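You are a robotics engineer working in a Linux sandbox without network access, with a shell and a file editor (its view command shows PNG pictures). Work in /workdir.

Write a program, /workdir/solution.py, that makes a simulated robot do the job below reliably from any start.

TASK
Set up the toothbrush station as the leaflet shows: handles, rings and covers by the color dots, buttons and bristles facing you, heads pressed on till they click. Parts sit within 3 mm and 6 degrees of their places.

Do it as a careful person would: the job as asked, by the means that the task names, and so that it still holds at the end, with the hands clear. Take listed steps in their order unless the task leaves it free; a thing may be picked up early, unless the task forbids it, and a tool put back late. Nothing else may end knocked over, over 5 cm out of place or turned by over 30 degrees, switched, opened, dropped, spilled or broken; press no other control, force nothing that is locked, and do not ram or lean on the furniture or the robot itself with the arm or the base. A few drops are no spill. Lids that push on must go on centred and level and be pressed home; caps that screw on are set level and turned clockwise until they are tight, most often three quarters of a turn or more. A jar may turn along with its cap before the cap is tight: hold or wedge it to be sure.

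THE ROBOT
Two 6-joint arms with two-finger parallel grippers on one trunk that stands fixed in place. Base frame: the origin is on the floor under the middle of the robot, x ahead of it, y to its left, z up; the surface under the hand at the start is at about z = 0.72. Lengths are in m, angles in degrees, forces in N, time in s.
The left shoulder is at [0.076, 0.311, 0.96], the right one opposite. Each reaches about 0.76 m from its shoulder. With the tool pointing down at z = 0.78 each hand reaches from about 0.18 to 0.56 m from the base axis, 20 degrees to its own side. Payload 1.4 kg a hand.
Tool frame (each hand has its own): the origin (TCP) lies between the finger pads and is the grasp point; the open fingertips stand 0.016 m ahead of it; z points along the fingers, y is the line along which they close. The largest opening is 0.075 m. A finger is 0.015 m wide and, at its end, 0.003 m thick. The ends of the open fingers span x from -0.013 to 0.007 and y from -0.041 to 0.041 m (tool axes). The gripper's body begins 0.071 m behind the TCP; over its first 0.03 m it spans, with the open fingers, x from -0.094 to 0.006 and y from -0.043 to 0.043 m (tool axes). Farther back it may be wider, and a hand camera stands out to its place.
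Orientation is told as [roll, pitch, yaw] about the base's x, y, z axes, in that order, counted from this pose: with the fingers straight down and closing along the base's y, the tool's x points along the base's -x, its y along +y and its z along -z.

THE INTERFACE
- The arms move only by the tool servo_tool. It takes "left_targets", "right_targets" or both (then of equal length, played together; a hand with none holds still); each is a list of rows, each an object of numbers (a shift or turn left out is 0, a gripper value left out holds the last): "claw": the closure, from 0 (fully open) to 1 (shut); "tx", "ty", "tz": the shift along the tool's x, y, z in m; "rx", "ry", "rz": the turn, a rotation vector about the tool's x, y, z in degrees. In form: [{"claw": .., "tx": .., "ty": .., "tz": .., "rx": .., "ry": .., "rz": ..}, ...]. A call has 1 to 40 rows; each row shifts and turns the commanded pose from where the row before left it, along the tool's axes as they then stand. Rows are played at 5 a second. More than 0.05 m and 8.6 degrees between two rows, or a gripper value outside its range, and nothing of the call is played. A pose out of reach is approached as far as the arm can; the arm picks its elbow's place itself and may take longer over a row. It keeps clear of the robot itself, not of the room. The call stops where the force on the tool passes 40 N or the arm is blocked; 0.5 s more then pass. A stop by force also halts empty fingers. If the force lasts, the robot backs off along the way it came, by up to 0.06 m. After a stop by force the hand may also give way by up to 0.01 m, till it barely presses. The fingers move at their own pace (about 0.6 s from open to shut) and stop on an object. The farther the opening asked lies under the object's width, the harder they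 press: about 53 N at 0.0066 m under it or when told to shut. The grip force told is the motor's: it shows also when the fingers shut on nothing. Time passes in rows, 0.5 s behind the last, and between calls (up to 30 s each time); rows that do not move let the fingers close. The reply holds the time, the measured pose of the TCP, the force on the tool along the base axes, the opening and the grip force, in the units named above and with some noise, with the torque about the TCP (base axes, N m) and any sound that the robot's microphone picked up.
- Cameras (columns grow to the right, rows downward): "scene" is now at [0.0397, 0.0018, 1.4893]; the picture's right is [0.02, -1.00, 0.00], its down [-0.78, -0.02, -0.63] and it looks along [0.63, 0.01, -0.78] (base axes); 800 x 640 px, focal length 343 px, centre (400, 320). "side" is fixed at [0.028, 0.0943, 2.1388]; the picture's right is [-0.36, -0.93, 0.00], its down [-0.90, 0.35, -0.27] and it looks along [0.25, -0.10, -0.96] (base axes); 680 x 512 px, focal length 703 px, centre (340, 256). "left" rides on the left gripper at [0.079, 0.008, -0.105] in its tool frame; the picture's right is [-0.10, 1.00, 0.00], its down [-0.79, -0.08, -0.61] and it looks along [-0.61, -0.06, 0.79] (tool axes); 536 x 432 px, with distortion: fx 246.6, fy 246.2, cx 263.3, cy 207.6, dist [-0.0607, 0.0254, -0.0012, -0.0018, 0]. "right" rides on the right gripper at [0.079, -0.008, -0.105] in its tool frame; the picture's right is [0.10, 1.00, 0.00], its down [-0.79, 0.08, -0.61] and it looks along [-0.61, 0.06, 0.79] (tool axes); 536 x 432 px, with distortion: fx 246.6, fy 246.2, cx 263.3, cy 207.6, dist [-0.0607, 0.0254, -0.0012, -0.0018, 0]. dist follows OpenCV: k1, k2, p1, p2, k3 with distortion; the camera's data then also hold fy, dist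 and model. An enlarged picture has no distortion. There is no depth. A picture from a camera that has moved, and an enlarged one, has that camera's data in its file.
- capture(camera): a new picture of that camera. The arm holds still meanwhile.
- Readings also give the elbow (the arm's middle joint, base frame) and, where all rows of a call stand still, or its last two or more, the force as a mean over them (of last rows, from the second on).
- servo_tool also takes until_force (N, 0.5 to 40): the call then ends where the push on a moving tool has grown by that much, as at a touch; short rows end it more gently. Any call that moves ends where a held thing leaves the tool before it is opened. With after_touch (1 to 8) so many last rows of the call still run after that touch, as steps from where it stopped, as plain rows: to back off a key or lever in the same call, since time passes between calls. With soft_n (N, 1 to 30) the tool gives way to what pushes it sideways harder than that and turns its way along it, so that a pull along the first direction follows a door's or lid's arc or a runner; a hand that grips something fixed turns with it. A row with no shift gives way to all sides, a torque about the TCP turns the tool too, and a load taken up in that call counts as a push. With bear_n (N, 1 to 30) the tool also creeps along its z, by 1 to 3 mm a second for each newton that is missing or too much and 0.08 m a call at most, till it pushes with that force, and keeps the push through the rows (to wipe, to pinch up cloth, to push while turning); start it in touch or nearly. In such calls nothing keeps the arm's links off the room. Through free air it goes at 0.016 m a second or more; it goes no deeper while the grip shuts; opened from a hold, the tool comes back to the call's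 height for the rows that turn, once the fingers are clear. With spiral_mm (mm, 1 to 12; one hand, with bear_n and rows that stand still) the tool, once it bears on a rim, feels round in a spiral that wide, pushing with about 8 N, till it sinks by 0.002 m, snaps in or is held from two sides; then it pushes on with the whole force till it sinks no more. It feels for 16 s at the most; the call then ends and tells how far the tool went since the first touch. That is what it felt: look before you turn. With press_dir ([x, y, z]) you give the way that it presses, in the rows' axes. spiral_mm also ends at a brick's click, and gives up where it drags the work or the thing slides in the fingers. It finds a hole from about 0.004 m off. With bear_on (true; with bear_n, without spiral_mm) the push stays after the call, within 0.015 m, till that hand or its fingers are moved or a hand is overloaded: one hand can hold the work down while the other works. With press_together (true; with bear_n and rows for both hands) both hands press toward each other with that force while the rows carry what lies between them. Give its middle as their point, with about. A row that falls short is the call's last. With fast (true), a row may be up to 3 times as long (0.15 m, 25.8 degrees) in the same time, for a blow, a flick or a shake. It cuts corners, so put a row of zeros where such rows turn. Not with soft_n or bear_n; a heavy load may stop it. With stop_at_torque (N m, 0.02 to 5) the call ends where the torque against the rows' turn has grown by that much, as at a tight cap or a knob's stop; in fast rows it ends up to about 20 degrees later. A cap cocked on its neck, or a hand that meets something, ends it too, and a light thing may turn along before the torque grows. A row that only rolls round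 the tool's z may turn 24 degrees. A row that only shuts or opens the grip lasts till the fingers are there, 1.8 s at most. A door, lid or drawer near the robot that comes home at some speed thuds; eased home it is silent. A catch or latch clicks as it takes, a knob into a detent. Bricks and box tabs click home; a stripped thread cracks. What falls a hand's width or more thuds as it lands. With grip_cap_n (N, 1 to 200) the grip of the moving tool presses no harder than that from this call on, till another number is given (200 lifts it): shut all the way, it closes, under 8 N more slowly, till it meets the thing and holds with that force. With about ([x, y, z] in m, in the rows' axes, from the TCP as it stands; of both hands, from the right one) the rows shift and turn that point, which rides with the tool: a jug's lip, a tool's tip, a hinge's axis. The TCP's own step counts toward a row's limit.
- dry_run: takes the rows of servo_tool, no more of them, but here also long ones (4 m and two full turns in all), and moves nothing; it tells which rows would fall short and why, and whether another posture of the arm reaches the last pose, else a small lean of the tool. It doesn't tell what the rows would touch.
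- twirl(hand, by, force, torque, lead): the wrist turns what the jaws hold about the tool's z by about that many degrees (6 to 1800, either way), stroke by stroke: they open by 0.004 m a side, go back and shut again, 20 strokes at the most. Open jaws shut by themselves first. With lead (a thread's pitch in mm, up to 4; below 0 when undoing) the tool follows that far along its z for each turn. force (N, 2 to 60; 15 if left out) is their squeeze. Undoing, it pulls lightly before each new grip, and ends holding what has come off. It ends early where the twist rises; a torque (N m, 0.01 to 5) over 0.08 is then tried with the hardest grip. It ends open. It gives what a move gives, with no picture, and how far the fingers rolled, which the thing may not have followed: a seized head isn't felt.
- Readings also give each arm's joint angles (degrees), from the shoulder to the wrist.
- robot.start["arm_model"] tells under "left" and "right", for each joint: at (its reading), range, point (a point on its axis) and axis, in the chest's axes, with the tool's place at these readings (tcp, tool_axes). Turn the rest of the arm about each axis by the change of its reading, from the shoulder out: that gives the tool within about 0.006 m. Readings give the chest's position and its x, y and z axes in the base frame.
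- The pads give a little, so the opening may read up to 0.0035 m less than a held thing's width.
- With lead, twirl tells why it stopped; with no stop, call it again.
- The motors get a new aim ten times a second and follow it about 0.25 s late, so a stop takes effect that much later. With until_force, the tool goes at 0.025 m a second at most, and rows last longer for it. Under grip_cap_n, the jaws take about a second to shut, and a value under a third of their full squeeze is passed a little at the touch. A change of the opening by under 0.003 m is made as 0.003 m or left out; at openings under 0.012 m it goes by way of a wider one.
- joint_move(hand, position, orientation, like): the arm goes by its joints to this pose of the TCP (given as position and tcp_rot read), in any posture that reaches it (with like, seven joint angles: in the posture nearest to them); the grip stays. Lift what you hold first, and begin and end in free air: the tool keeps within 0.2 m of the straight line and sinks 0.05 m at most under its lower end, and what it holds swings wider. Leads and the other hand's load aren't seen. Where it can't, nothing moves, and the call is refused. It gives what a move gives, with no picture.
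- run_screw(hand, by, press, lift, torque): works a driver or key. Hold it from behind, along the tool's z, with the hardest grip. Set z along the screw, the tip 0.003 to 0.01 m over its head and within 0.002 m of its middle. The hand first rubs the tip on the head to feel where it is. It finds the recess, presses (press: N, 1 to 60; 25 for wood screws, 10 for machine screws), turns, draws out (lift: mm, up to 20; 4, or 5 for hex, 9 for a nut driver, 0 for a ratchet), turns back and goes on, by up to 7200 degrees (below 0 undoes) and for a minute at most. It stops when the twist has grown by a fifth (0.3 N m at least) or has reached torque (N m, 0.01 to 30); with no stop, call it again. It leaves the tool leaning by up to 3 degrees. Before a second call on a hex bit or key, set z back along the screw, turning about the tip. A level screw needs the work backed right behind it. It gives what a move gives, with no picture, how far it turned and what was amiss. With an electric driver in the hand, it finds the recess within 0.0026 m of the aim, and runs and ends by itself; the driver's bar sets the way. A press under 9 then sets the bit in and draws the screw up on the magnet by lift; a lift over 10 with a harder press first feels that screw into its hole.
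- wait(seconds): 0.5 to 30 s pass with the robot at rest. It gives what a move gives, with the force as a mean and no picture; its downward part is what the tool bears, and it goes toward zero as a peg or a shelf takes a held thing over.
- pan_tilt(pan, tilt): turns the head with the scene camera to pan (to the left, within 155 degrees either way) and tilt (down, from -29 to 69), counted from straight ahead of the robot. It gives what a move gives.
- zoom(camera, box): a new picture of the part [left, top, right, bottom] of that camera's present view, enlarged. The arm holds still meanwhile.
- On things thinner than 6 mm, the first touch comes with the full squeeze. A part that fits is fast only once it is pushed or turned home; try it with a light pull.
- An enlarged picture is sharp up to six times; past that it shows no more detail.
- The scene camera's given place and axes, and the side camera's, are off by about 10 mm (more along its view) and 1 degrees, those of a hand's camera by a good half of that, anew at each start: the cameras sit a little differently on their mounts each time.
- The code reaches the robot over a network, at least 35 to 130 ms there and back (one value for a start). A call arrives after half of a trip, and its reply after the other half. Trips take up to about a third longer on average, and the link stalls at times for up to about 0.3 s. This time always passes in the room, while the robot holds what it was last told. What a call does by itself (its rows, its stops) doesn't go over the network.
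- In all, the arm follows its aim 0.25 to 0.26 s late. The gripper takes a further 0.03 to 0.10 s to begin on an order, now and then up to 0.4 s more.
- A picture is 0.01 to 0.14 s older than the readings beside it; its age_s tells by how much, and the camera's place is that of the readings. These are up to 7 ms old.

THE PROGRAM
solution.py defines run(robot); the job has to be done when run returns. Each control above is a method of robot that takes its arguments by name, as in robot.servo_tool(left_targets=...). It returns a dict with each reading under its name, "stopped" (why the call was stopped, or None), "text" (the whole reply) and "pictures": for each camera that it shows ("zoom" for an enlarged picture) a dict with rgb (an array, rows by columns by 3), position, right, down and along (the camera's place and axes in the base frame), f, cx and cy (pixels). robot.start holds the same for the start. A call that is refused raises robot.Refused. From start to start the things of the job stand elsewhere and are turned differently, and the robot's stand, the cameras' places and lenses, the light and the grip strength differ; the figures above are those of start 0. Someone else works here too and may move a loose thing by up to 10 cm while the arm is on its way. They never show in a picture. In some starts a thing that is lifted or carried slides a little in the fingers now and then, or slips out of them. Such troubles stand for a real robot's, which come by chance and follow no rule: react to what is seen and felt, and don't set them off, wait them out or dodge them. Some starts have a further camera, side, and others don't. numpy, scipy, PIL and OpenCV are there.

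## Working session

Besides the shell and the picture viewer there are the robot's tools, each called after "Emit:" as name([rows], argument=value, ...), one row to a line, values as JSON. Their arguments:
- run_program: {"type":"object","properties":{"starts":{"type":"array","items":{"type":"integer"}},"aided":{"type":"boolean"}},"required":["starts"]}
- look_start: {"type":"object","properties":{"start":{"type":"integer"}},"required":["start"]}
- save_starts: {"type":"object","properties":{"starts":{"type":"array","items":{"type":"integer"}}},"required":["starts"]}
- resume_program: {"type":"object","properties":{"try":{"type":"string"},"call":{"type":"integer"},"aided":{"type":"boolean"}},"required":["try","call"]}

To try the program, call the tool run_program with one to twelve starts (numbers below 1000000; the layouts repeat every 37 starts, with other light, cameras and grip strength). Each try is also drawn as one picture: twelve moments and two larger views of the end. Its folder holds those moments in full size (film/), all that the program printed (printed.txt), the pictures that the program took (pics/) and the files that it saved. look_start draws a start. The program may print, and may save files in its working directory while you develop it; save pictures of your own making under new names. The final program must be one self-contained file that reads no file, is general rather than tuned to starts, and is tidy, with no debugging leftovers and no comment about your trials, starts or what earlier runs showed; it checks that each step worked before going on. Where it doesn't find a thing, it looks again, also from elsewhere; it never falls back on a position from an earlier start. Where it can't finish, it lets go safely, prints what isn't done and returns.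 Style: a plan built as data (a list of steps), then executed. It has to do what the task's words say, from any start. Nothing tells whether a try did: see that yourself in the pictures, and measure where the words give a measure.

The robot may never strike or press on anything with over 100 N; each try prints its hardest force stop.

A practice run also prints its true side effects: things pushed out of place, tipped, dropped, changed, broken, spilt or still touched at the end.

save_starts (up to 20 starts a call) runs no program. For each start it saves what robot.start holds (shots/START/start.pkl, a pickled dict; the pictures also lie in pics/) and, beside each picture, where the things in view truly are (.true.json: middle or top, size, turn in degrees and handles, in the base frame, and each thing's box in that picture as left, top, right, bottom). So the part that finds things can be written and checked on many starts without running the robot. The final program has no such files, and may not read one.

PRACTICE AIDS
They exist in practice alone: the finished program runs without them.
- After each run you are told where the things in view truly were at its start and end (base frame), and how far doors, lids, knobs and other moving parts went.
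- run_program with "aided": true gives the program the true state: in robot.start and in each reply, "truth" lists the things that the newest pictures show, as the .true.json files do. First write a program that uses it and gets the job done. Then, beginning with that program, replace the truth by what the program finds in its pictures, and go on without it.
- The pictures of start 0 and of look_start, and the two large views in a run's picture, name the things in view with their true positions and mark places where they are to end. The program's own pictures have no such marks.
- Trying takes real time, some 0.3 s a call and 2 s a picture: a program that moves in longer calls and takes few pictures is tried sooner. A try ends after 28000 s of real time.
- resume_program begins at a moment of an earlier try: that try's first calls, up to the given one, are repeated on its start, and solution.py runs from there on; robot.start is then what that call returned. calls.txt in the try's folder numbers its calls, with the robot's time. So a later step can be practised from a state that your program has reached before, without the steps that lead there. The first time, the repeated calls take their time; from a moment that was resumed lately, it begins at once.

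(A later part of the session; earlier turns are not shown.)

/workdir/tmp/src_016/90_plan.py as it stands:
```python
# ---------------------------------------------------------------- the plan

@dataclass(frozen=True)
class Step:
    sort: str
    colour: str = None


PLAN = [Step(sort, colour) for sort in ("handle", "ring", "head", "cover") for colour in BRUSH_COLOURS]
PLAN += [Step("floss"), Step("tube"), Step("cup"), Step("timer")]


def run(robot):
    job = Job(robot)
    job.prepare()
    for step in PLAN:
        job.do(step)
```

```bash
cd /workdir && ls && wc -l src/*.py && cat build.py && cat devrun.py && cat solution.py
```

```text
__pycache__
build.py
cal0.py
dev.py
devrun.py
dv.py
ed.py
kin.py
lg.py
lk.py
main.py
pics
rec.py
runs
shots
sm.py
solution.py
src
start0
tmp
tools.py
vis.py
   162 src/10_geometry.py
   106 src/20_pieces.py
    78 src/25_solids.py
   115 src/30_shapes.py
    87 src/32_kinds.py
    51 src/35_colour.py
   223 src/40_fitting.py
    72 src/45_seeking.py
   271 src/50_arm.py
    85 src/55_routes.py
   350 src/60_scene.py
   241 src/70_grasps.py
   425 src/80_job.py
   115 src/90_plan.py
  2381 total
"""dev: joins src/*.py into main.py"""
import glob
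open('/workdir/main.py','w').write(''.join(open(f).read() for f in sorted(glob.glob('/workdir/src/*.py'))).rstrip()+'\n')
"""dev: logging around main.py"""
import sys,os,time,pickle,traceback,resource; sys.path.insert(0,'/workdir')
import importlib.util
def _load(path):
    spec=importlib.util.spec_from_file_location('main',path); mod=importlib.util.module_from_spec(spec); sys.modules['main']=mod; spec.loader.exec_module(mod); return mod
import main as m
from main import *
np.set_printoptions(suppress=True,linewidth=220,precision=1)
class Spy:
    def __init__(s,robot,n=0): s.robot=robot; s.start=robot.start; s.Refused=robot.Refused; s.n=n; s.t=0; s.truth={}; s.log=[]; s.pics={}
    def __getattr__(s,name):
        if name.startswith('__'): raise AttributeError(name)
        f=getattr(s.robot,name)
        def call(**kw):
            try: r=f(**kw)
            except s.Refused as e: s.n+=1; print(f'{s.n:4d} {s.t:5.0f}s REFUSED',name,str(e)[:200]); raise
            s.n+=1; s.t=r.get('time_s',s.t)
            s.last=r.pop('truth',[]) or []
            for t in s.last: s.truth[t['name']]=dict(t,n=s.n)
            if name=='zoom':
                os.makedirs('raw',exist_ok=True); cv2.imwrite(f'raw/{s.n:04d}.jpg',r['pictures']['zoom']['rgb'][...,::-1],[cv2.IMWRITE_JPEG_QUALITY,95,cv2.IMWRITE_JPEG_SAMPLING_FACTOR,cv2.IMWRITE_JPEG_SAMPLING_FACTOR_444])
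            if r.get('heard') or r.get('stopped'): print(f'{s.n:4d} {s.t:5.0f}s EVENT heard:',r.get('heard'),'stopped:',r.get('stopped'),'widths',r.get('left_grip_width'),r.get('right_grip_width'))
            s.log.append((s.n,name,{k:v for k,v in kw.items() if 'targets' not in k},{k:v for k,v in r.items() if k not in('pictures','text')}))
            return r
        return call
G=dict(spy=None,job=None,out=None,data=[],looks=[])
_print=print
def print(*a): _print(*a,file=G['out'],flush=True)
def f(x):
    if isinstance(x,np.ndarray): return np.array2string(x,precision=1,floatmode='fixed').replace('  ',' ').replace('[ ','[')
    if isinstance(x,(float,np.floating)): return '%.1f'%x
    if isinstance(x,Arm): return x.name
    if isinstance(x,Part): return str(x)[4:]
    return str(x)
def nm(b,S=None):
    S=S or G['job'].scene
    return f(b) if isinstance(b,Part) else 'st' if b is S.station else 'mat' if b is S.mat else 'tool' if any(b is a.tool for a in S.arms) else '?'
ARM=('error','covariance','lag','pulse_lag','command','joints','opening','reading','way_back')
def snapshot(S):
    holders=[None]+[a.tool for a in S.arms]+S.parts
    return pickle.loads(pickle.dumps(dict(base=S.base,head=S.head.local,leaflet=S.leaflet.local,dots=S.dots,gains=S.gains,stands=[(x.local,x.solids[0].__dict__) for x in S.stands],
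        lenses={k:{**{a:b for a,b in v.items() if a!='rgb'},'shape':v['rgb'].shape} for k,v in S.lenses.items()},
        arms=[dict({k:getattr(a,k) for k in ARM},camera=a.camera.local,held=S.parts.index(a.held) if a.held else None,reply={k:v for k,v in a.reply.items() if k not in('pictures','text')}) for a in S.arms],
        parts=[(p.colour,p.state,p.touched,[h is p.parent for h in holders].index(True),p.local,p.covariance) for p in S.parts])))
class Still:
    Refused=KeyError
    def __init__(s,start): s.start=start
    def capture(s,camera): return {'pictures':{camera:s.start['pictures'][camera]}}
def restore(d,robot=None):
    job=Job(Still(pickle.load(open('/workdir/shots/0/start.pkl','rb')))); S=job.scene; S.robot=robot
    S.head.local,S.leaflet.local,S.dots,S.gains=d['head'],d['leaflet'],d['dots'],d['gains']; S.stands=[Frame(l,solids=[Solid(**x)]) for l,x in d['stands']]
    S.lenses={k:dict(v,rgb=np.zeros(v['shape'],np.uint8)) for k,v in d['lenses'].items()}
    holders=[None]+[a.tool for a in S.arms]+S.parts
    for p,(c,st,t,par,l,cov) in zip(S.parts,d['parts']): p.colour,p.state,p.touched,p.parent,p.local,p.covariance=c,st,t,holders[par],l,cov
    for a,x in zip(S.arms,d['arms']):
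        for k in ARM: setattr(a,k,x[k])
        a.camera.local,a.held,a.reply,a.robot=x['camera'],None if x['held'] is None else S.parts[x['held']],x['reply'],robot
    S.stand_at(d['base']); return job
def record(kind,S,views,**more):
    spy=G['spy']; cams={id(c):k for k,c in S.cameras.items()}
    G['looks'].append(dict(more,kind=kind,n=spy.n,views=[(v.n,cams[id(v.frame)],v.focal,v.centre) for v in views],state=snapshot(S),truth=dict(spy.truth)))
def note(tag,*a):
    spy=G['spy']; head=f'{spy.n:4d} {spy.t:5.0f}s'
    if not isinstance(tag,str): return
    if tag=='looking':
        S,arm,views,parts,marks,reach=a; record('look',S,views,arm=S.arms.index(arm),parts=[S.parts.index(p) for p in parts],marks=[S.parts.index(p) for p in marks],reach=reach)
    elif tag=='look':
        views,targets,bodies,shares,free,before=a
        txt=' '.join(f'{nm(b)} {s:.2f}/{l:.0f}' for b,(s,l) in shares.items() if l>15 or b in free)
        txt+=' | '+' '.join(f'{nm(fr)} {f(to_twist(inverse(b[0])@fr.local))}' for fr,b in zip(free,before))
        print(head,'  look',txt)
    elif tag=='survey':
        S,views,gone,missing=a
        if missing:
            record('survey',S,views,missing=[S.parts.index(p) for p in missing])
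            if len(missing)<15: print(head,'SURVEY','; '.join(f(p)+(f' gone from {apply((gone[p][0].world() if gone[p][0] else np.eye(4))@gone[p][1],Z*p.kind.height/2).round()}' if p in gone else '')+(f' at {p.middle().round()} tilt {angle_between(p.local[:3,2],Z):.0f}' if p.state!='unseen' else ' UNSEEN') for p in missing))
    elif tag=='settle': print(head,'    settle',f(a[0]),np.round(a[1],2).tolist())
    elif tag=='camera': print(head,'camera',a[0].name,f(to_twist(inverse(a[0].camera.local)@MOUNT(a[0]))),[round(float(s),2) for d in a[1] for s,_ in d.values()])
    elif tag=='parts':
        print(head,'base',f(to_twist(inverse(a[0].base))),'parts','; '.join(f'{f(p)} '+(f'{p.middle().round().astype(int).tolist()}'+(f' tilt {angle_between(p.local[:3,2],Z):.0f}' if p.local[2,2]<.99 else '') if p.state!='unseen' else 'UNSEEN') for p in a[0].parts if not p.kind.stand or p.state=='unseen'))
    elif tag=='grasp':
        p,g,b=a; h=g.hold
        print(head,'GRASP',f(p),'NONE' if h is None else g.arm.name+' cost %.1f pitch %.0f side %.0f z %.0f open %.0f'%(g.cost,pitch_of(h),np.degrees(np.arctan2(-h[0,1],h[1,1])),h[2,3],g.opening),f'BLOCKED by {b}' if b else '','cpu %.0f'%time.process_time())
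    elif tag=='data': G['data'].append((spy.n,a[0],a[1].name,a[1].held and a[1].held.sort,a[1].held and a[1].held.local,a[1].joints.copy(),*a[2:]))
    elif tag=='trouble': print(head,'TROUBLE',a[0],'' if isinstance(a[0],Trouble) else traceback.format_exc())
    elif tag=='placed': print(head,tag,*[f(x) for x in a]); truth(a[0])
    else: print(head,tag,*[f(x) for x in a])
def MOUNT(arm):
    s=G['spy'].start; return inverse(tool_reading(s,arm.name))@camera_pose(s['pictures'][arm.name]) if arm.name in s.get('pictures',{}) else arm.camera.local
def save(label=''):
    job,spy=G['job'],G['spy']; os.makedirs('states',exist_ok=True)
    pickle.dump(snapshot(job.scene),open(f'states/{spy.n:04d}.pkl','wb')); print(f'{spy.n:4d} {spy.t:5.0f}s == saved',label)
def begin(robot,state=None):
    G['out']=open('log.txt','w'); m.note=note; spy=G['spy']=Spy(robot,int(os.path.basename(state)[:4]) if state else 0)
    vo=Scene.view_of
    def view_of(s,c,p): v=vo(s,c,p); v.n=spy.n; return v
    Scene.view_of=view_of
    job=G['job']=restore(pickle.load(open(state,'rb')),spy) if state else Job(spy)
    return job
def end():
    pickle.dump(G['data'],open('data.pkl','wb')); pickle.dump(G['looks'],open('looks.pkl','wb'))
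    pickle.dump(G['spy'].log,open('calls.pkl','wb')); print('cpu %.0f mem %.0f'%(time.process_time(),resource.getrusage(0).ru_maxrss/1e3))
def truth(part):
    for t in G['spy'].last+[t for t in G['spy'].truth.values() if t['n']>G['spy'].n-2 and t['n']<G['spy'].n]:
        n=t['name']
        if (part.sort=='head' and 'brush head' in n or part.sort!='head' and part.sort in n and (part.colour or '') in n) and norm(np.array(t['centre'])*1e3-apply(inverse(G['job'].scene.base),part.middle()))<45: print('      truth',n,t['centre'],t['yaw'],t['tilt']); break
def final():
    S=G['job'].scene; spy=G['spy']; T={}
    if not spy.truth: return
    for y in BRUSH_PLACES:
        S.picture('scene',np.array([[BRUSH_ROW,y,135.]]))
        for t in spy.last: T[t['name'],round(t['centre'][1]*20) if 'head' in t['name'] and 'brush head' in t['name'] else 0]=t
    S.picture('scene',S.station.points())
    for t in spy.last: T.setdefault((t['name'],0),t) if 'brush head' not in t['name'] else 0
    print('FINAL','; '.join(f"{n.split()[0]} {n.split()[-1]} z{t['centre'][2]*1e3:.0f} y{t['yaw']+90:.0f} t{t['tilt']}" for (n,_),t in sorted(T.items(),key=lambda kv:kv[0][0].split()[-1])))
def whole(robot,state=None):
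    """main.run with logging; with a state it goes on from there"""
    job=begin(robot,state); m.Job=lambda r:job
    if state: job.prepare=lambda:None
    co=m.carry_out
    def carry_out(j,step):
        if step.part.state!='placed': save(f(step.part)+(' aside' if step.home is None else ''))
        co(j,step)
    m.carry_out=carry_out; m.print=lambda t: None if t.startswith('Working') else _print(t)
    try: m.run(G['spy']); final()
    except Exception: print(traceback.format_exc()); _print('CRASH',traceback.format_exc()[-400:])
    finally: end()
import sys; sys.path.insert(0,'/workdir')
import devrun
def run(robot):
    devrun.whole(robot)
```

```bash
cd /workdir && cat src/90_plan.py && cat tmp/ps.py
```

```text
# ---------------------------------------------------------------- the plan

BRUSH_ORDER = ("handle", "ring", "head", "cover")
FRONT_ORDER = ("floss", "tube", "cup", "timer")
MOVES_PER_STEP, CHECK_ROUNDS, PASSES = 7, 3, 3
MISHAPS = (Trouble, ArithmeticError, LookupError, ValueError, cv2.error)


@contextmanager
def attempt(job, subject):
    """Whatever goes wrong inside is told, and the hands are taken clear."""
    try:
        yield
    except MISHAPS as trouble:
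        print(f"Working on {subject}: {trouble}.")
        note("trouble", trouble)
        job.recover()


@dataclass
class Move:
    """A step: bring a part to its home, or without one, set it aside."""

    part: Part
    home: Place = None

    def carry_out(self, job):
        part, home = self.part, self.home
        for _ in range(MOVES_PER_STEP):
            if part.state == "placed" or home and any(below.state != "placed" for below in home.stack):
                return
            with attempt(job, part):
                if job.advance(part, home) and home is None:
                    return


@dataclass
class Check:
    """A step: with the hands clear, look the parts over and put right those that need it."""

    parts: list

    def carry_out(self, job):
        for rounds_left in reversed(range(CHECK_ROUNDS + 1)):
            clear_away(job)
            amiss = []
            with attempt(job, "the check"):
                amiss = [part for part in self.parts if part.state == "placed" and not job.review(part)]
            if not amiss or not rounds_left:
                return
            for part in amiss:
                if part.state == "placed":
                    with attempt(job, part):
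                        job.straighten(part)
                Move(part, part.home).carry_out(job)


def clear_away(job):
    """Put down whatever is still held and take the hands clear."""
    for arm in job.scene.arms:
        for _ in range(3):
            with attempt(job, f"the {arm.name} hand"):
                if arm.held:
                    job.put(arm)
                job.park(arm)


def assign_homes(scene, parts):
    """Handles go by their dots, and the rest of each brush onto its handle; the others have their holes."""
    heads = sorted(parts["head"], key=lambda head: head.local[1, 3])
    for head, colour in zip(heads, sorted(scene.dots, key=scene.dots.get)):
        head.colour = colour
    stacks = dict.fromkeys(scene.dots, ())
    for part in (part for sort in BRUSH_ORDER for part in parts[sort]):
        stack = stacks[part.colour]
        at = (0, 0) if stack else (BRUSH_ROW, scene.dots[part.colour])
        part.home, stacks[part.colour] = Place(shift(*at, part.kind.seat), stack), (*stack, part)
    for part in (part for sort in FRONT_ORDER for part in parts[sort]):
        part.home = Place(shift(FRONT_ROW, FRONT_PLACES[part.sort], part.kind.seat))


def make_plan(scene):
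    """The leaflet's steps in order; ahead of them, setting aside what the brushes would hem in."""
    outer_first = sorted(scene.parts, key=lambda part: -abs(part.local[1, 3]))
    parts = {sort: [part for part in outer_first if part.sort == sort] for sort in KINDS}
    assign_homes(scene, parts)
    front = [part for sort in FRONT_ORDER for part in parts[sort]]

    def moves(some):
        return [Move(part, part.home) for part in some]

    return [*(Move(part) for part in front if would_be_hemmed_in(scene, part)),
            *moves(parts["handle"]), Check(parts["handle"]),
            *moves(parts["ring"]),
            *moves(parts["head"]), Check(parts["handle"]),
            *moves(parts["cover"]), Check(parts["handle"] + parts["cover"]),
            *moves(front), Check(parts["handle"] + parts["cover"] + front)]


def run(robot):
    job = Job(robot)
    try:
        job.prepare()
    except Trouble as trouble:
        print(f"Nothing is done: {trouble}.")
        return
    plan = make_plan(job.scene)
    for _ in range(PASSES):
        for step in plan:
            step.carry_out(job)
        missing = [part for part in job.scene.parts if part.state != "placed"]
        if not missing:
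            break
        plan = [step for step in plan[:-1] if isinstance(step, Move) and step.home] + plan[-1:]
    print(f"Not in place: {', '.join(map(str, missing))}." if missing else "The station is set up.")
"""dev: planner-only simulation on true layouts (int) or synthetic ones (sN)"""
import sys,json,glob,pickle,time; sys.path.insert(0,'/workdir')
import main as m
from main import *
np.set_printoptions(suppress=True,linewidth=220,precision=0)
START=pickle.load(open('/workdir/shots/0/start.pkl','rb'))
import os; FLIP=int(os.environ.get('FLIP',0))
class Stub:
    Refused=KeyError; start=START
    def capture(s,camera): return {'pictures':{camera:START['pictures'][camera]}}
def layout(k):
    T={}
    for f in glob.glob(f'/workdir/shots/{k}/pics/*.true.json'):
        for t in json.load(open(f))['things']: T[t['name']]=t
    g=np.array(T['green toothbrush handle']['centre'])*1e3; O=np.array([round((g[0]-.5)/50)*50+7,round((g[1]-341+20)/50)*50-20,762.])
    L={}
    for n,t in T.items():
        s=n.split()[-1].replace('case','floss')
        if s in('cover','tube','floss','timer','cup'):
            c=np.array(t['centre'])*1e3-O; L[(s,n.split()[0] if s=='cover' else None)]=(c,t['yaw']+90,t['tilt'])
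    return O,L
def synthetic(seed):
    r=np.random.default_rng(seed); O,L=layout(int(r.integers(12))); O[0]=r.choice([307,357,407]); O[1]=r.choice([-70,-20,30]); return O,L
def build(O,L):
    J=Sim(Stub()); S=J.scene; S.stand_at(shift(*-O)); S.dots=dict(zip(BRUSH_COLOURS,BRUSH_PLACES)); hy=[232,180,-180,-232]
    for p in S.parts:
        p.state='loose'
        if p.sort=='handle': p.local=shift(-80,dict(green=341,pink=276,blue=-274,yellow=-340.5)[p.colour],-17)@turn(Y,90)
        elif p.sort=='ring': p.local=shift(172,dict(yellow=232,blue=180,pink=-180,green=-232)[p.colour],-22)
        elif p.sort=='head': p.local=shift(103,hy.pop(),-30)
        else:
            c,yaw,tilt=L[(p.sort,p.colour)]
            R=turn(Z,yaw+FLIP)@turn(Y,tilt) if tilt!=45 else turn(Y,45)
            p.local=shift(*c)@R@shift(z=-p.kind.height/2)
    S.stands=[Frame(shift(*p.local[:2,3],MAT_Z),solids=[p.kind.stand]) for p in S.parts if p.kind.stand]
    for a in S.arms: J.jump(a,S.base@viewpoint(a,*PARKED))
    return J
class Sim(Job):
    def jump(s,arm,tool): arm.joints=arm.joints_for(tool); arm.refresh()
    def travel(s,arm,tool,solids=None):
        arm.follow=lambda path,free=False: (s.jump(arm,tool),s.stats.append(len(path)))
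        t=time.process_time(); Job.travel(s,arm,tool,solids); s.rt+=time.process_time()-t
    stats=[]; rt=0
    def glide(s,arm,tool,speed=0): s.jump(arm,tool)
    def pick(s,part,g):
        a=g.arm; s.park(s.scene.other(a)); a.opening=g.opening; s.travel(a,part.world()@g.hold@shift(z=-standoff(part,g.hold)-FIRST_LOOK)); s.jump(a,part.world()@g.hold)
        a.opening=g.opening-SPARE_OPENING-1.5; part.attach(a.tool); part.state,a.held,part.touched,s.misses='held',part,True,0; s.jump(a,shift(z=LIFT)@a.tool.world())
        h=g.hold
        if g.cost>6: s.out+=f" {str(part)[4:].replace(' ','_')}[{a.name[0]} {g.cost:.0f} p{pitch_of(h):.0f} s{np.degrees(np.arctan2(-h[0,1],h[1,1])):.0f}]"
        s.worst=max(s.worst,g.cost); s.moves+=1
    def drop(s,a,place,turned):
        p=a.held; s.travel(a,shift(z=p.kind.hover)@place.pose()@turned@inverse(p.local)); s.jump(a,place.pose()@turned@inverse(p.local)); hold=inverse(p.local)
        p.attach(place.host()); a.held=None; p.state='loose'; a.opening+=11; s.jump(a,a.tool.world()@shift(z=-standoff(p,hold))); return p,hold
    def insert(s,a,place,turned):
        p,hold=s.drop(a,place,turned)
        if (not p.kind.period or abs(wrap(heading_of(turned),p.kind.period))<1) and (p.sort!='head' or can_press(hold)): p.state='placed'
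        else: s.out+='~'
    def lay_down(s,a,place,turned): s.drop(a,place,turned); s.out+=f'>{place.manner[0]}{place.pose()[:2,3]}'
    def recover(s): s.out+=' TROUBLE'
    def examine(s,p): pass
if __name__=='__main__':
  for k in sys.argv[1:]:
    O,L=synthetic(int(k[1:])) if k[0]=='s' else layout(int(k)); J=build(O,L); J.out=''; J.worst=J.moves=0; J.scene.overview=lambda *a,**k:[]; t=time.process_time()
    m.note=lambda tag,*a: tag=='travel' and a[1]<18 and setattr(J,'out',J.out+' (route %d %.0f)'%a[1:]); m.MOVES_PER_STEP=5; m.print=lambda *a:setattr(J,'out',J.out+' !'+a[0])
    for st in make_plan(J.scene): carry_out(J,st)
    print('==',k,O[:2],'moves',J.moves,'worst %.0f cpu %.0f routes %.0f'%(J.worst,time.process_time()-t,J.rt),'MISSING',[str(p) for p in J.scene.parts if p.state!='placed']); print(J.out,flush=True)
```

```bash
cd /workdir && cat src/80_job.py
```

```text
# ---------------------------------------------------------------- actions

# Poses of the left hand as x, y, z, heading and pitch; the right hand's are mirrored.
STATION_VIEWS = ((-60, 90, 190, -25, 10), (-50, 20, 135, 5, 30), (-20, 130, 150, -55, 20))
SEARCH_VIEWS = ((-40, 300, 190, 10, 10), (110, 330, 200, 0, 25), (60, 460, 190, 45, 15), (90, 170, 240, -50, 20))
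PARKED = (256, 480, 1010, 15, 15)
ASTRAY, MOST_ASKEW = 1.4, 3.6
SHUT = 4.0
SNAP_TRAVEL = 7.0
PRESSES = (8, 14, 19, 24, 29, 34)


def viewpoint(arm, x, y, z, heading, pitch):
    return shift(x, y * arm.side, z) @ aimed(heading * arm.side, pitch)


def within(*tolerances):
    """Weights for settling: the three shifts and the three turns may be off by so much."""
    return np.diag(1 / np.array(tolerances, float))


class Job:
    """The things that the arms can do to the parts.  Each raises Trouble if it doesn't work out."""

    def __init__(self, robot):
        self.scene = Scene(robot)
        self.random = np.random.default_rng(0)
        self.misses = 0

    # Moving.

    def travel(self, arm, tool, solids=None):
        """Go to a pose by a way that keeps clear of everything."""
        goal = arm.joints_for(tool)
        if joint_margin(goal) < 1:
            raise Trouble(f"the {arm.name} arm doesn't reach there")
        solids = solids or self.scene.obstacles(arm, [arm.held])
        gaps = partial(arm.gaps, solids=solids + self.scene.other(arm).solids(), load=arm.load())
        for wanted, rounds in ((28, 4), (18, 4), (10, 8), (5, 12)):
            path = find_route(arm, goal, gaps, wanted, rounds, self.random)
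            if path is not None:
                note("travel", arm, wanted, gaps(path).min())
                arm.follow(paced(path, gaps(path)), free=True)
                arm.relax(stopped=False)
                if abs(goal - arm.joints).max() > ASTRAY:
                    note("astray", goal - arm.joints)
                    arm.follow(np.linspace(arm.joints, goal, 5)[1:])
                return
        raise Trouble(f"the {arm.name} arm finds no clear way")

    @staticmethod
    def glide(arm, tool, speed=7.0):
        """Go to a pose in a straight line."""
        path = tool_line(arm, arm.tool.world(), tool)
        if joint_margin(path[1:]).min() < 0:
            raise Trouble(f"the {arm.name} arm can't go straight there")
        path[0] = arm.joints
        arm.follow(paced(path, np.full(len(path), FAR), speed))

    def withdraw(self, arm):
        """Take the hand out from among things, if that is where it is."""
        way_back, arm.way_back = arm.way_back, None
        if way_back is not None:
            self.glide(arm, way_back)

    def park(self, arm, solids=None):
        tool = self.scene.base @ viewpoint(arm, *PARKED)
        if norm((tool - arm.tool.world())[:3, 3]) > 40:
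            self.travel(arm, tool, solids)

    def park_both(self):
        for arm in self.scene.arms:
            self.park(arm)

    # Finding.

    def prepare(self):
        """Find the station and the parts, and learn where the hands and their cameras truly are."""
        scene = self.scene
        unknown = [box((0, 900), (-700, 700), (0, 860)), box((490, 900), (-400, 400), (0, 1020))]
        for arm in scene.arms:
            arm.relax()
            self.park(arm, [solid.moved(scene.base) for solid in unknown] + arm.trunk())
        if not scene.find_station():
            raise Trouble("the station doesn't show")
        scene.overview()
        if len(scene.seen()) < len(scene.parts):
            scene.overview(TABLE_HALVES)
        scene.stands = [Frame(shift(*part.local[:2, 3], MAT_Z), solids=[part.kind.stand])
                        for part in scene.seen() if part.kind.stand]
        note("parts", scene)
        for arm in scene.arms:
            found = 0
            for view in STATION_VIEWS:
                self.travel(arm, viewpoint(arm, *view))
                if not found:
                    scene.calibrate_camera(arm)
                found += scene.calibrate_arm(arm)
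            self.park(arm)
            if not found:
                raise Trouble(f"the {arm.name} camera doesn't show the station")

    def search(self, part):
        """Look for a part from the head, then with the hands' cameras from nearer by."""
        scene = self.scene
        self.park_both()
        for regions in (MAT_HALVES, TABLE_HALVES):
            scene.overview(regions)
            if part.state != "unseen":
                return
        for arm in scene.arms:
            for view in SEARCH_VIEWS:
                with suppress(Trouble):
                    self.travel(arm, viewpoint(arm, *view))
                    scene.survey([scene.picture(arm.name)], forget=False)
                if part.state != "unseen":
                    return
            self.park(arm)
        raise Trouble(f"{part} doesn't show anywhere")

    def examine(self, part):
        """Look at a part from near by, to see better how it lies."""
        arm, tool = choose_viewpoint(self.scene, part, self.random)
        self.park(self.scene.other(arm))
        self.travel(arm, tool)
        self.scene.reconsider(arm, part, keep=True)

    # Taking.

    def approach(self, part, grasp):
        """Bring the open hand in front of a part, and make sure of the part and of the room around it."""
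        scene, arm = self.scene, grasp.arm
        before = grasp.hold @ shift(z=-standoff(part, grasp.hold) - FIRST_LOOK)
        self.park(scene.other(arm))
        arm.grip(grasp.opening)
        expected = part.world()
        self.travel(arm, expected @ before)
        scene.overview([MAT_HALVES[int(expected[1, 3] < 0)]], forget=False)
        part.doubt((4, 4, 1 + part.touched + part.kind.peg / 2), 0.3)
        share = scene.look(arm, [part], part.points(), 8)
        if share < WELL_SHOWN:
            scene.reconsider(arm, part, keep=share > 0.5)
        if part.state == "unseen":
            raise Trouble(f"{part} isn't where it was")
        if not part.kind.period or part.kind.period == 180:
            spin = heading_of(inverse(part.world()) @ expected)
            part.spin(spin - wrap(spin, part.kind.period) if part.kind.period else spin)
        moved = to_twist(inverse(expected @ grasp.hold) @ part.world() @ grasp.hold)
        if norm(moved[:3]) > 12 or norm(moved[3:]) > 15:
            raise Trouble(f"{part} has moved")
        joints = arm.joints_for(np.array(taking(part.world() @ grasp.hold, standoff(part, grasp.hold))))
        if arm.gaps(joints, scene.obstacles(arm, part.chain())).min() < (TIGHT / 2 if grasp.cost < 50 else 2 * TIGHTEST):
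            raise Trouble(f"there is no room to take {part} this way")
        arm.settle(np.eye(4), part.world() @ before, within(2.5, 2, 6, 3, 3, 3), 2)

    def grab(self, part, grasp):
        """Close the hand on a part."""
        scene, arm = self.scene, grasp.arm
        part.missed.append(part.world() @ grasp.hold)
        self.approach(part, grasp)
        arm.way_back = arm.tool.world()
        self.glide(arm, part.world() @ grasp.hold)
        part.doubt((1, 1, 0.2), 0.2)
        hidden = arm.sight(arm.tool.world()[None], scene.obstacles(arm, part.chain()))[0] < 2
        if not scene.look(arm, [part], part.points(), 4) and not hidden:
            part.lose()
            raise Trouble(f"{part} isn't between the fingers")
        arm.settle(np.eye(4), part.world() @ grasp.hold, within(1.6, 1, 0.3 * part.kind.bites[0] - 0.1, 2.5, 2.5, 2.5))
        arm.grip(0, grip_cap_n=part.kind.squeeze)
        arm.rest()
        note("gripped", part, arm.opening, arm.reply[arm.name + "_finger_force"])
        part.touched, self.misses = True, 0
        if arm.opening < SHUT:
            arm.grip(grasp.opening)
            part.lose()
            raise Trouble(f"the fingers shut on nothing instead of {part}")
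        part.attach(arm.tool)
        part.state, part.missed, arm.held = "held", [], part
        centre, axis = Z * grasp.hold[2, 3], part.local[:3, 2]
        centred = shift(*apply(part.local, centre) * (1, 0, 1)) @ swing(axis, axis * (1, 0, 1))
        part.reset(centred @ pose(part.local[:3, :3]) @ shift(*-centre), 0, 0)
        self.loosen(arm, 0, (3, 0, 5))

    def pick(self, part, grasp):
        arm = grasp.arm
        self.grab(part, grasp)
        arm.way_back = shift(z=LIFT) @ arm.tool.world()
        self.withdraw(arm)
        self.watch(arm, part.points(), 1.5)

    @staticmethod
    def loosen(arm, shifts, turns):
        """Doubt how the part sits in the hand: across it, along the pads' closing, and along it."""
        part, across, along = arm.held, arm.tool.world()[:3, 1], arm.held.world()[:3, 2]
        axes = pose(np.c_[unit(np.cross(across, along)), across, along])
        part.doubt(shifts, np.multiply(turns, (1, 1, bool(part.kind.period))), axes, inverse(part.local)[:3, 3] * Z)

    def watch(self, arm, points, slip, place=None):
        """Look at the part in the hand, which may have slipped so far, and at the place it is over."""
        part, stack = arm.held, place.stack if place else ()
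        part.flatten(part.local[1, :3], arm.reply[arm.name + "_finger_force"])
        self.loosen(arm, np.multiply(slip, (1, 0.3, 1)), np.multiply(slip, (0.4, 2, 0.7)))
        for host in stack[:1]:
            host.doubt(0.1, (0.2, 0.2, 0.3))
        if arm.opening < SHUT or not self.scene.look(arm, [part, *stack[:1]], points, 3 + 2 * slip, bool(place), stack[1:]):
            raise Trouble(f"{part} doesn't show in the hand")

    # Putting.

    def hover(self, arm, place, turned):
        """Carry the part in the hand to above a place."""
        part = arm.held
        lifted = shift(z=part.kind.hover)
        self.travel(arm, lifted @ place.pose() @ turned @ inverse(part.local))
        mouth = apply(place.pose(), circle(25, part.kind.gate - 10))
        self.watch(arm, np.vstack([part.points(), mouth]), 2, place if place.manner == "home" else None)
        arm.settle(part.local, lifted @ place.pose() @ turned, within(1.5, 1.5, 9, 2, 2, 2 if part.kind.period else 99), 3)

    def line_up(self, arm, place, turned, gap=4.5):
        """Bring the part to where a turn of the shoulder alone takes it into the mouth of its place."""
        part, play = arm.held, arm.held.kind.play
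        for attempt in range(6):
            gate = place.pose() @ turned @ shift(z=part.kind.gate)
            arc = arm.motions(part.local)[:3, 1]
            skew = arc[:2] / arc[2]
            goal = gate @ shift(*skew * gap, gap)
            weights = within(play, play, 3.5, 2, 2, 1.4 if part.kind.period else 99)
            weights[:2, 2] = -skew / play
            errors = weights @ to_twist(inverse(goal) @ part.world())
            if attempt == 5:
                return norm(errors) < 3
            if not attempt or norm(errors) > 12:
                self.glide(arm, goal @ inverse(part.local), 5)
                arm.relax(stopped=False)
            if not arm.settle(part.local, goal, weights) and attempt and norm(errors) < 3:
                return True
            self.watch(arm, apply(gate, corners((-22, 22), (-22, 22), (-10, 28))), 0.2, place)

    def enter(self, arm, place, turned):
        """Lower the part a little, and see whether it goes into the mouth or stops on the rim."""
        part = arm.held
        gate = place.pose() @ turned @ shift(z=part.kind.gate)
        note("lined up", part, to_twist(inverse(gate) @ part.world()))
        for depth in (3, 5):
            arm.sink(part.local, gate[2, 3] - depth)
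            with suppress(*[Trouble] * (part.sort == "ring")):
                self.watch(arm, apply(gate, corners((-22, 22), (-22, 22), (-10, 40))), 0.8, place)
            note("lowered", part, to_twist(inverse(gate) @ part.world()))
            sunk = gate[2, 3] - part.world()[2, 3]
            if part.sort == "ring" or not 1 < sunk < 2.2:
                break
        return sunk > (0.5 if part.sort == "ring" else 2.2)

    def seat(self, arm, place, turned):
        """Take the part all the way down; False if it sticks on the way.  A ring is left to drop."""
        part, target = arm.held, place.pose() @ turned
        if part.sort == "ring":
            return True
        with suppress(Trouble):
            self.glide(arm, shift(*(target - part.world())[:3, 3]) @ arm.tool.world(), 4)
            if part.sort == "cover":
                arm.settle(part.local, target, within(1, 1, 2, 3, 3, 99), 3)
        note("seated", part, to_twist(inverse(target) @ part.world()), arm.reply[arm.name + "_contact_force"])
        if part.world()[2, 3] - target[2, 3] > (SNAP_TRAVEL if part.sort == "head" else 0) + 7:
            self.glide(arm, shift(z=part.kind.gate + 8) @ target @ inverse(part.local), 5)
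            self.watch(arm, part.points(), 3, place)
            return False
        if part.sort == "head" and abs(heading_of(turned)) < 7 and can_press(inverse(part.local)):
            self.press(arm)
        return True

    def insert(self, arm, place, turned):
        """Set the part in the hand into its hole or onto its brush, and see how it sits."""
        part = arm.held
        self.hover(arm, place, turned)
        arm.way_back, arm.sounds = arm.tool.world(), []
        if not any(all(action(arm, place, turned) for action in (self.line_up, self.enter, self.seat)) for _ in range(4)):
            raise Trouble(f"{part} doesn't go in")
        self.let_go(arm)
        self.inspect(arm, part, place)

    @staticmethod
    def press(arm):
        """Push the part in the hand along its axis, harder and harder till it clicks."""
        for force in PRESSES:
            if any("snap" in sound for sound in arm.sounds):
                break
            arm.play(np.linspace(arm.commanded(), arm.pushing(arm.held.local, force), 5)[1:])
            note("press", force, arm.reply[arm.name + "_contact_force"], arm.held.world()[:3, 3], arm.sounds[-1])
        arm.play(np.linspace(arm.commanded(), arm.neutral(arm.joints), 5)[1:])

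    def lay_down(self, arm, place, turned):
        """Stand or lay the part in the hand on the table."""
        part, target = arm.held, place.pose() @ turned
        with suppress(Trouble):
            self.hover(arm, place, turned)
        self.travel(arm, shift(z=14) @ target @ inverse(part.local))
        with suppress(Trouble):
            self.glide(arm, shift(z=5) @ target @ inverse(part.local), 5)
            arm.sink(part.local, target[2, 3] - 2)
        self.let_go(arm)
        part.reset(shift(*(part.local - target)[:2, 3]) @ target, (3, 3, 0.5), (0.7, 0.7, 3))
        if not self.scene.look(arm, [part], part.points(), 8):
            part.lose()

    def let_go(self, arm):
        part = arm.held
        arm.rest()
        arm.grip(min(WIDEST, arm.opening + SPARE_OPENING - 3))
        arm.way_back = arm.tool.world() @ shift(z=-standoff(part, inverse(part.local)))
        part.flatten()
        part.attach(None)
        part.state, arm.held = "loose", None
        arm.rest()
        self.withdraw(arm)

    def inspect(self, arm, part, place):
        """See whether a part that was just let go sits as it should, and if so, count it as placed."""
        kind, clicked = part.kind, any("snap" in sound for sound in arm.sounds)
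        part.attach(place.host())
        seated = place.local @ turn(Z, heading_of(inverse(place.local) @ part.local))
        part.reset(seated, (1, 1, 3), (1.5, 1.5, 4 * bool(kind.period)))
        shown = self.scene.look(arm, [part, *place.stack[:1]], part.points(), 5, True, place.stack[1:])
        note("placed", part, to_twist(inverse(place.local) @ part.local))
        if clicked if part.sort == "head" else shown and place.takes(part):
            part.state = "placed"
            part.reset(place.local @ turn(Z, heading_of(inverse(place.local) @ part.local)), 0.3, 0.7)
        elif not shown:
            part.lose()
            raise Trouble(f"{part} doesn't show in its place")

    # Whole moves.

    def take(self, part, home, waiting=()):
        """Pick up a part, for its home or else for a spot aside; or first, what is in its way."""
        scene, places = self.scene, [home] if home else []
        grasp = choose_grasp(scene, part, places)
        if grasp.cost > DETOUR:
            places += spots_for(scene, part)
            grasp = choose_grasp(scene, part, places)
        blocker = find_blocker(scene, part, places, grasp, waiting) if len(waiting) < 2 else None
        note("grasp", part, grasp, blocker)
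        if blocker:
            self.take(blocker, None, (*waiting, part))
        elif np.isfinite(grasp.cost):
            self.pick(part, grasp)
        else:
            self.examine(part)
            raise Trouble(f"there is no way to take {part} as it seems to lie")

    def put(self, arm, home=None):
        """Put the part in the hand in its home, or aside if it has none or doesn't get there."""
        part = arm.held
        places = spots_for(self.scene, part) + [home] * (home is not None and self.misses < 2)
        cost, place, turned = choose_put(self.scene, arm, places, home)
        note("put", part, cost, place.manner, place.pose()[:3, 3], heading_of(turned))
        if not np.isfinite(cost):
            raise Trouble(f"{part} can't be put anywhere as it is held")
        if place is home and place.stack and part.kind.period:
            turned = turned @ turn(Z, -np.clip(heading_of(place.pose()) / 2, -3, 3))
        self.misses += 1
        (self.insert if place.manner == "home" else self.lay_down)(arm, place, turned)

    def advance(self, part, home):
        """One move toward having a part in its home, or aside if none is given; True if that part was moved."""
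        scene = self.scene
        if not scene.holder():
            if part.state == "unseen" or scene.overview():
                self.search(part)
            self.take(part, home)
        arm = scene.holder()
        wanted = arm.held is part
        self.put(arm, home if wanted else None)
        return wanted

    def straighten(self, handle):
        """Turn a handle in its hole, with all that is on it, till it faces the robot."""
        grasp, home = choose_grasp(self.scene, handle, [handle.home]), handle.home.local
        note("grasp", handle, grasp, None)
        if not np.isfinite(grasp.cost):
            raise Trouble(f"there is no way to turn {handle}")
        try:
            self.grab(handle, grasp)
            self.glide(grasp.arm, handle.world() @ turn(Z, -heading_of(handle.world())) @ inverse(handle.local), 3)
            grasp.arm.settle(handle.local, home, within(3, 3, 4, 3, 3, 1), 3)
        finally:
            if grasp.arm.held:
                self.let_go(grasp.arm)
            handle.state = "placed"
            handle.reset(home @ turn(Z, np.clip(heading_of(handle.local), -15, 15)), 0.3, 0.7)

    def review(self, part):
        """See from the head whether a placed part sits as it should; if not, it is to be done again.

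        A handle can't have left its hole, but it may have turned.  Returns whether all is well.
        """
        scene, before = self.scene, part.local
        if part.sort == "handle":
            part.doubt(0.3, (0.5, 0.5, 5))
        else:
            part.doubt((1.5, 1.5, 1), (4, 4, 3 * bool(part.kind.period)), about=Z * part.kind.height / 2)
        share, _ = fit([scene.picture("scene", part.points())], [part], [part], scene.bodies(), 5)[part]
        note("review", part, share * 100, to_twist(inverse(part.home.local) @ part.local))
        if part.sort == "handle":
            askew = heading_of(part.local if share > 0.4 else before)
            part.reset(part.home.local @ turn(Z, askew), 0.3, 0.7)
            return abs(askew) < MOST_ASKEW
        if share < 0.3:
            part.lose()
        elif not part.home.takes(part, 1.0):
            part.state = "loose"
        return part.state == "placed"

    def recover(self):
        """After trouble: notice if a part has left the hand, and take the hands clear."""
        for arm in self.scene.arms:
            with suppress(Trouble):
                if arm.held:
                    arm.rest()
                if arm.held and arm.opening < SHUT:
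                    arm.held.lose()
                    arm.held = None
                self.withdraw(arm)
```

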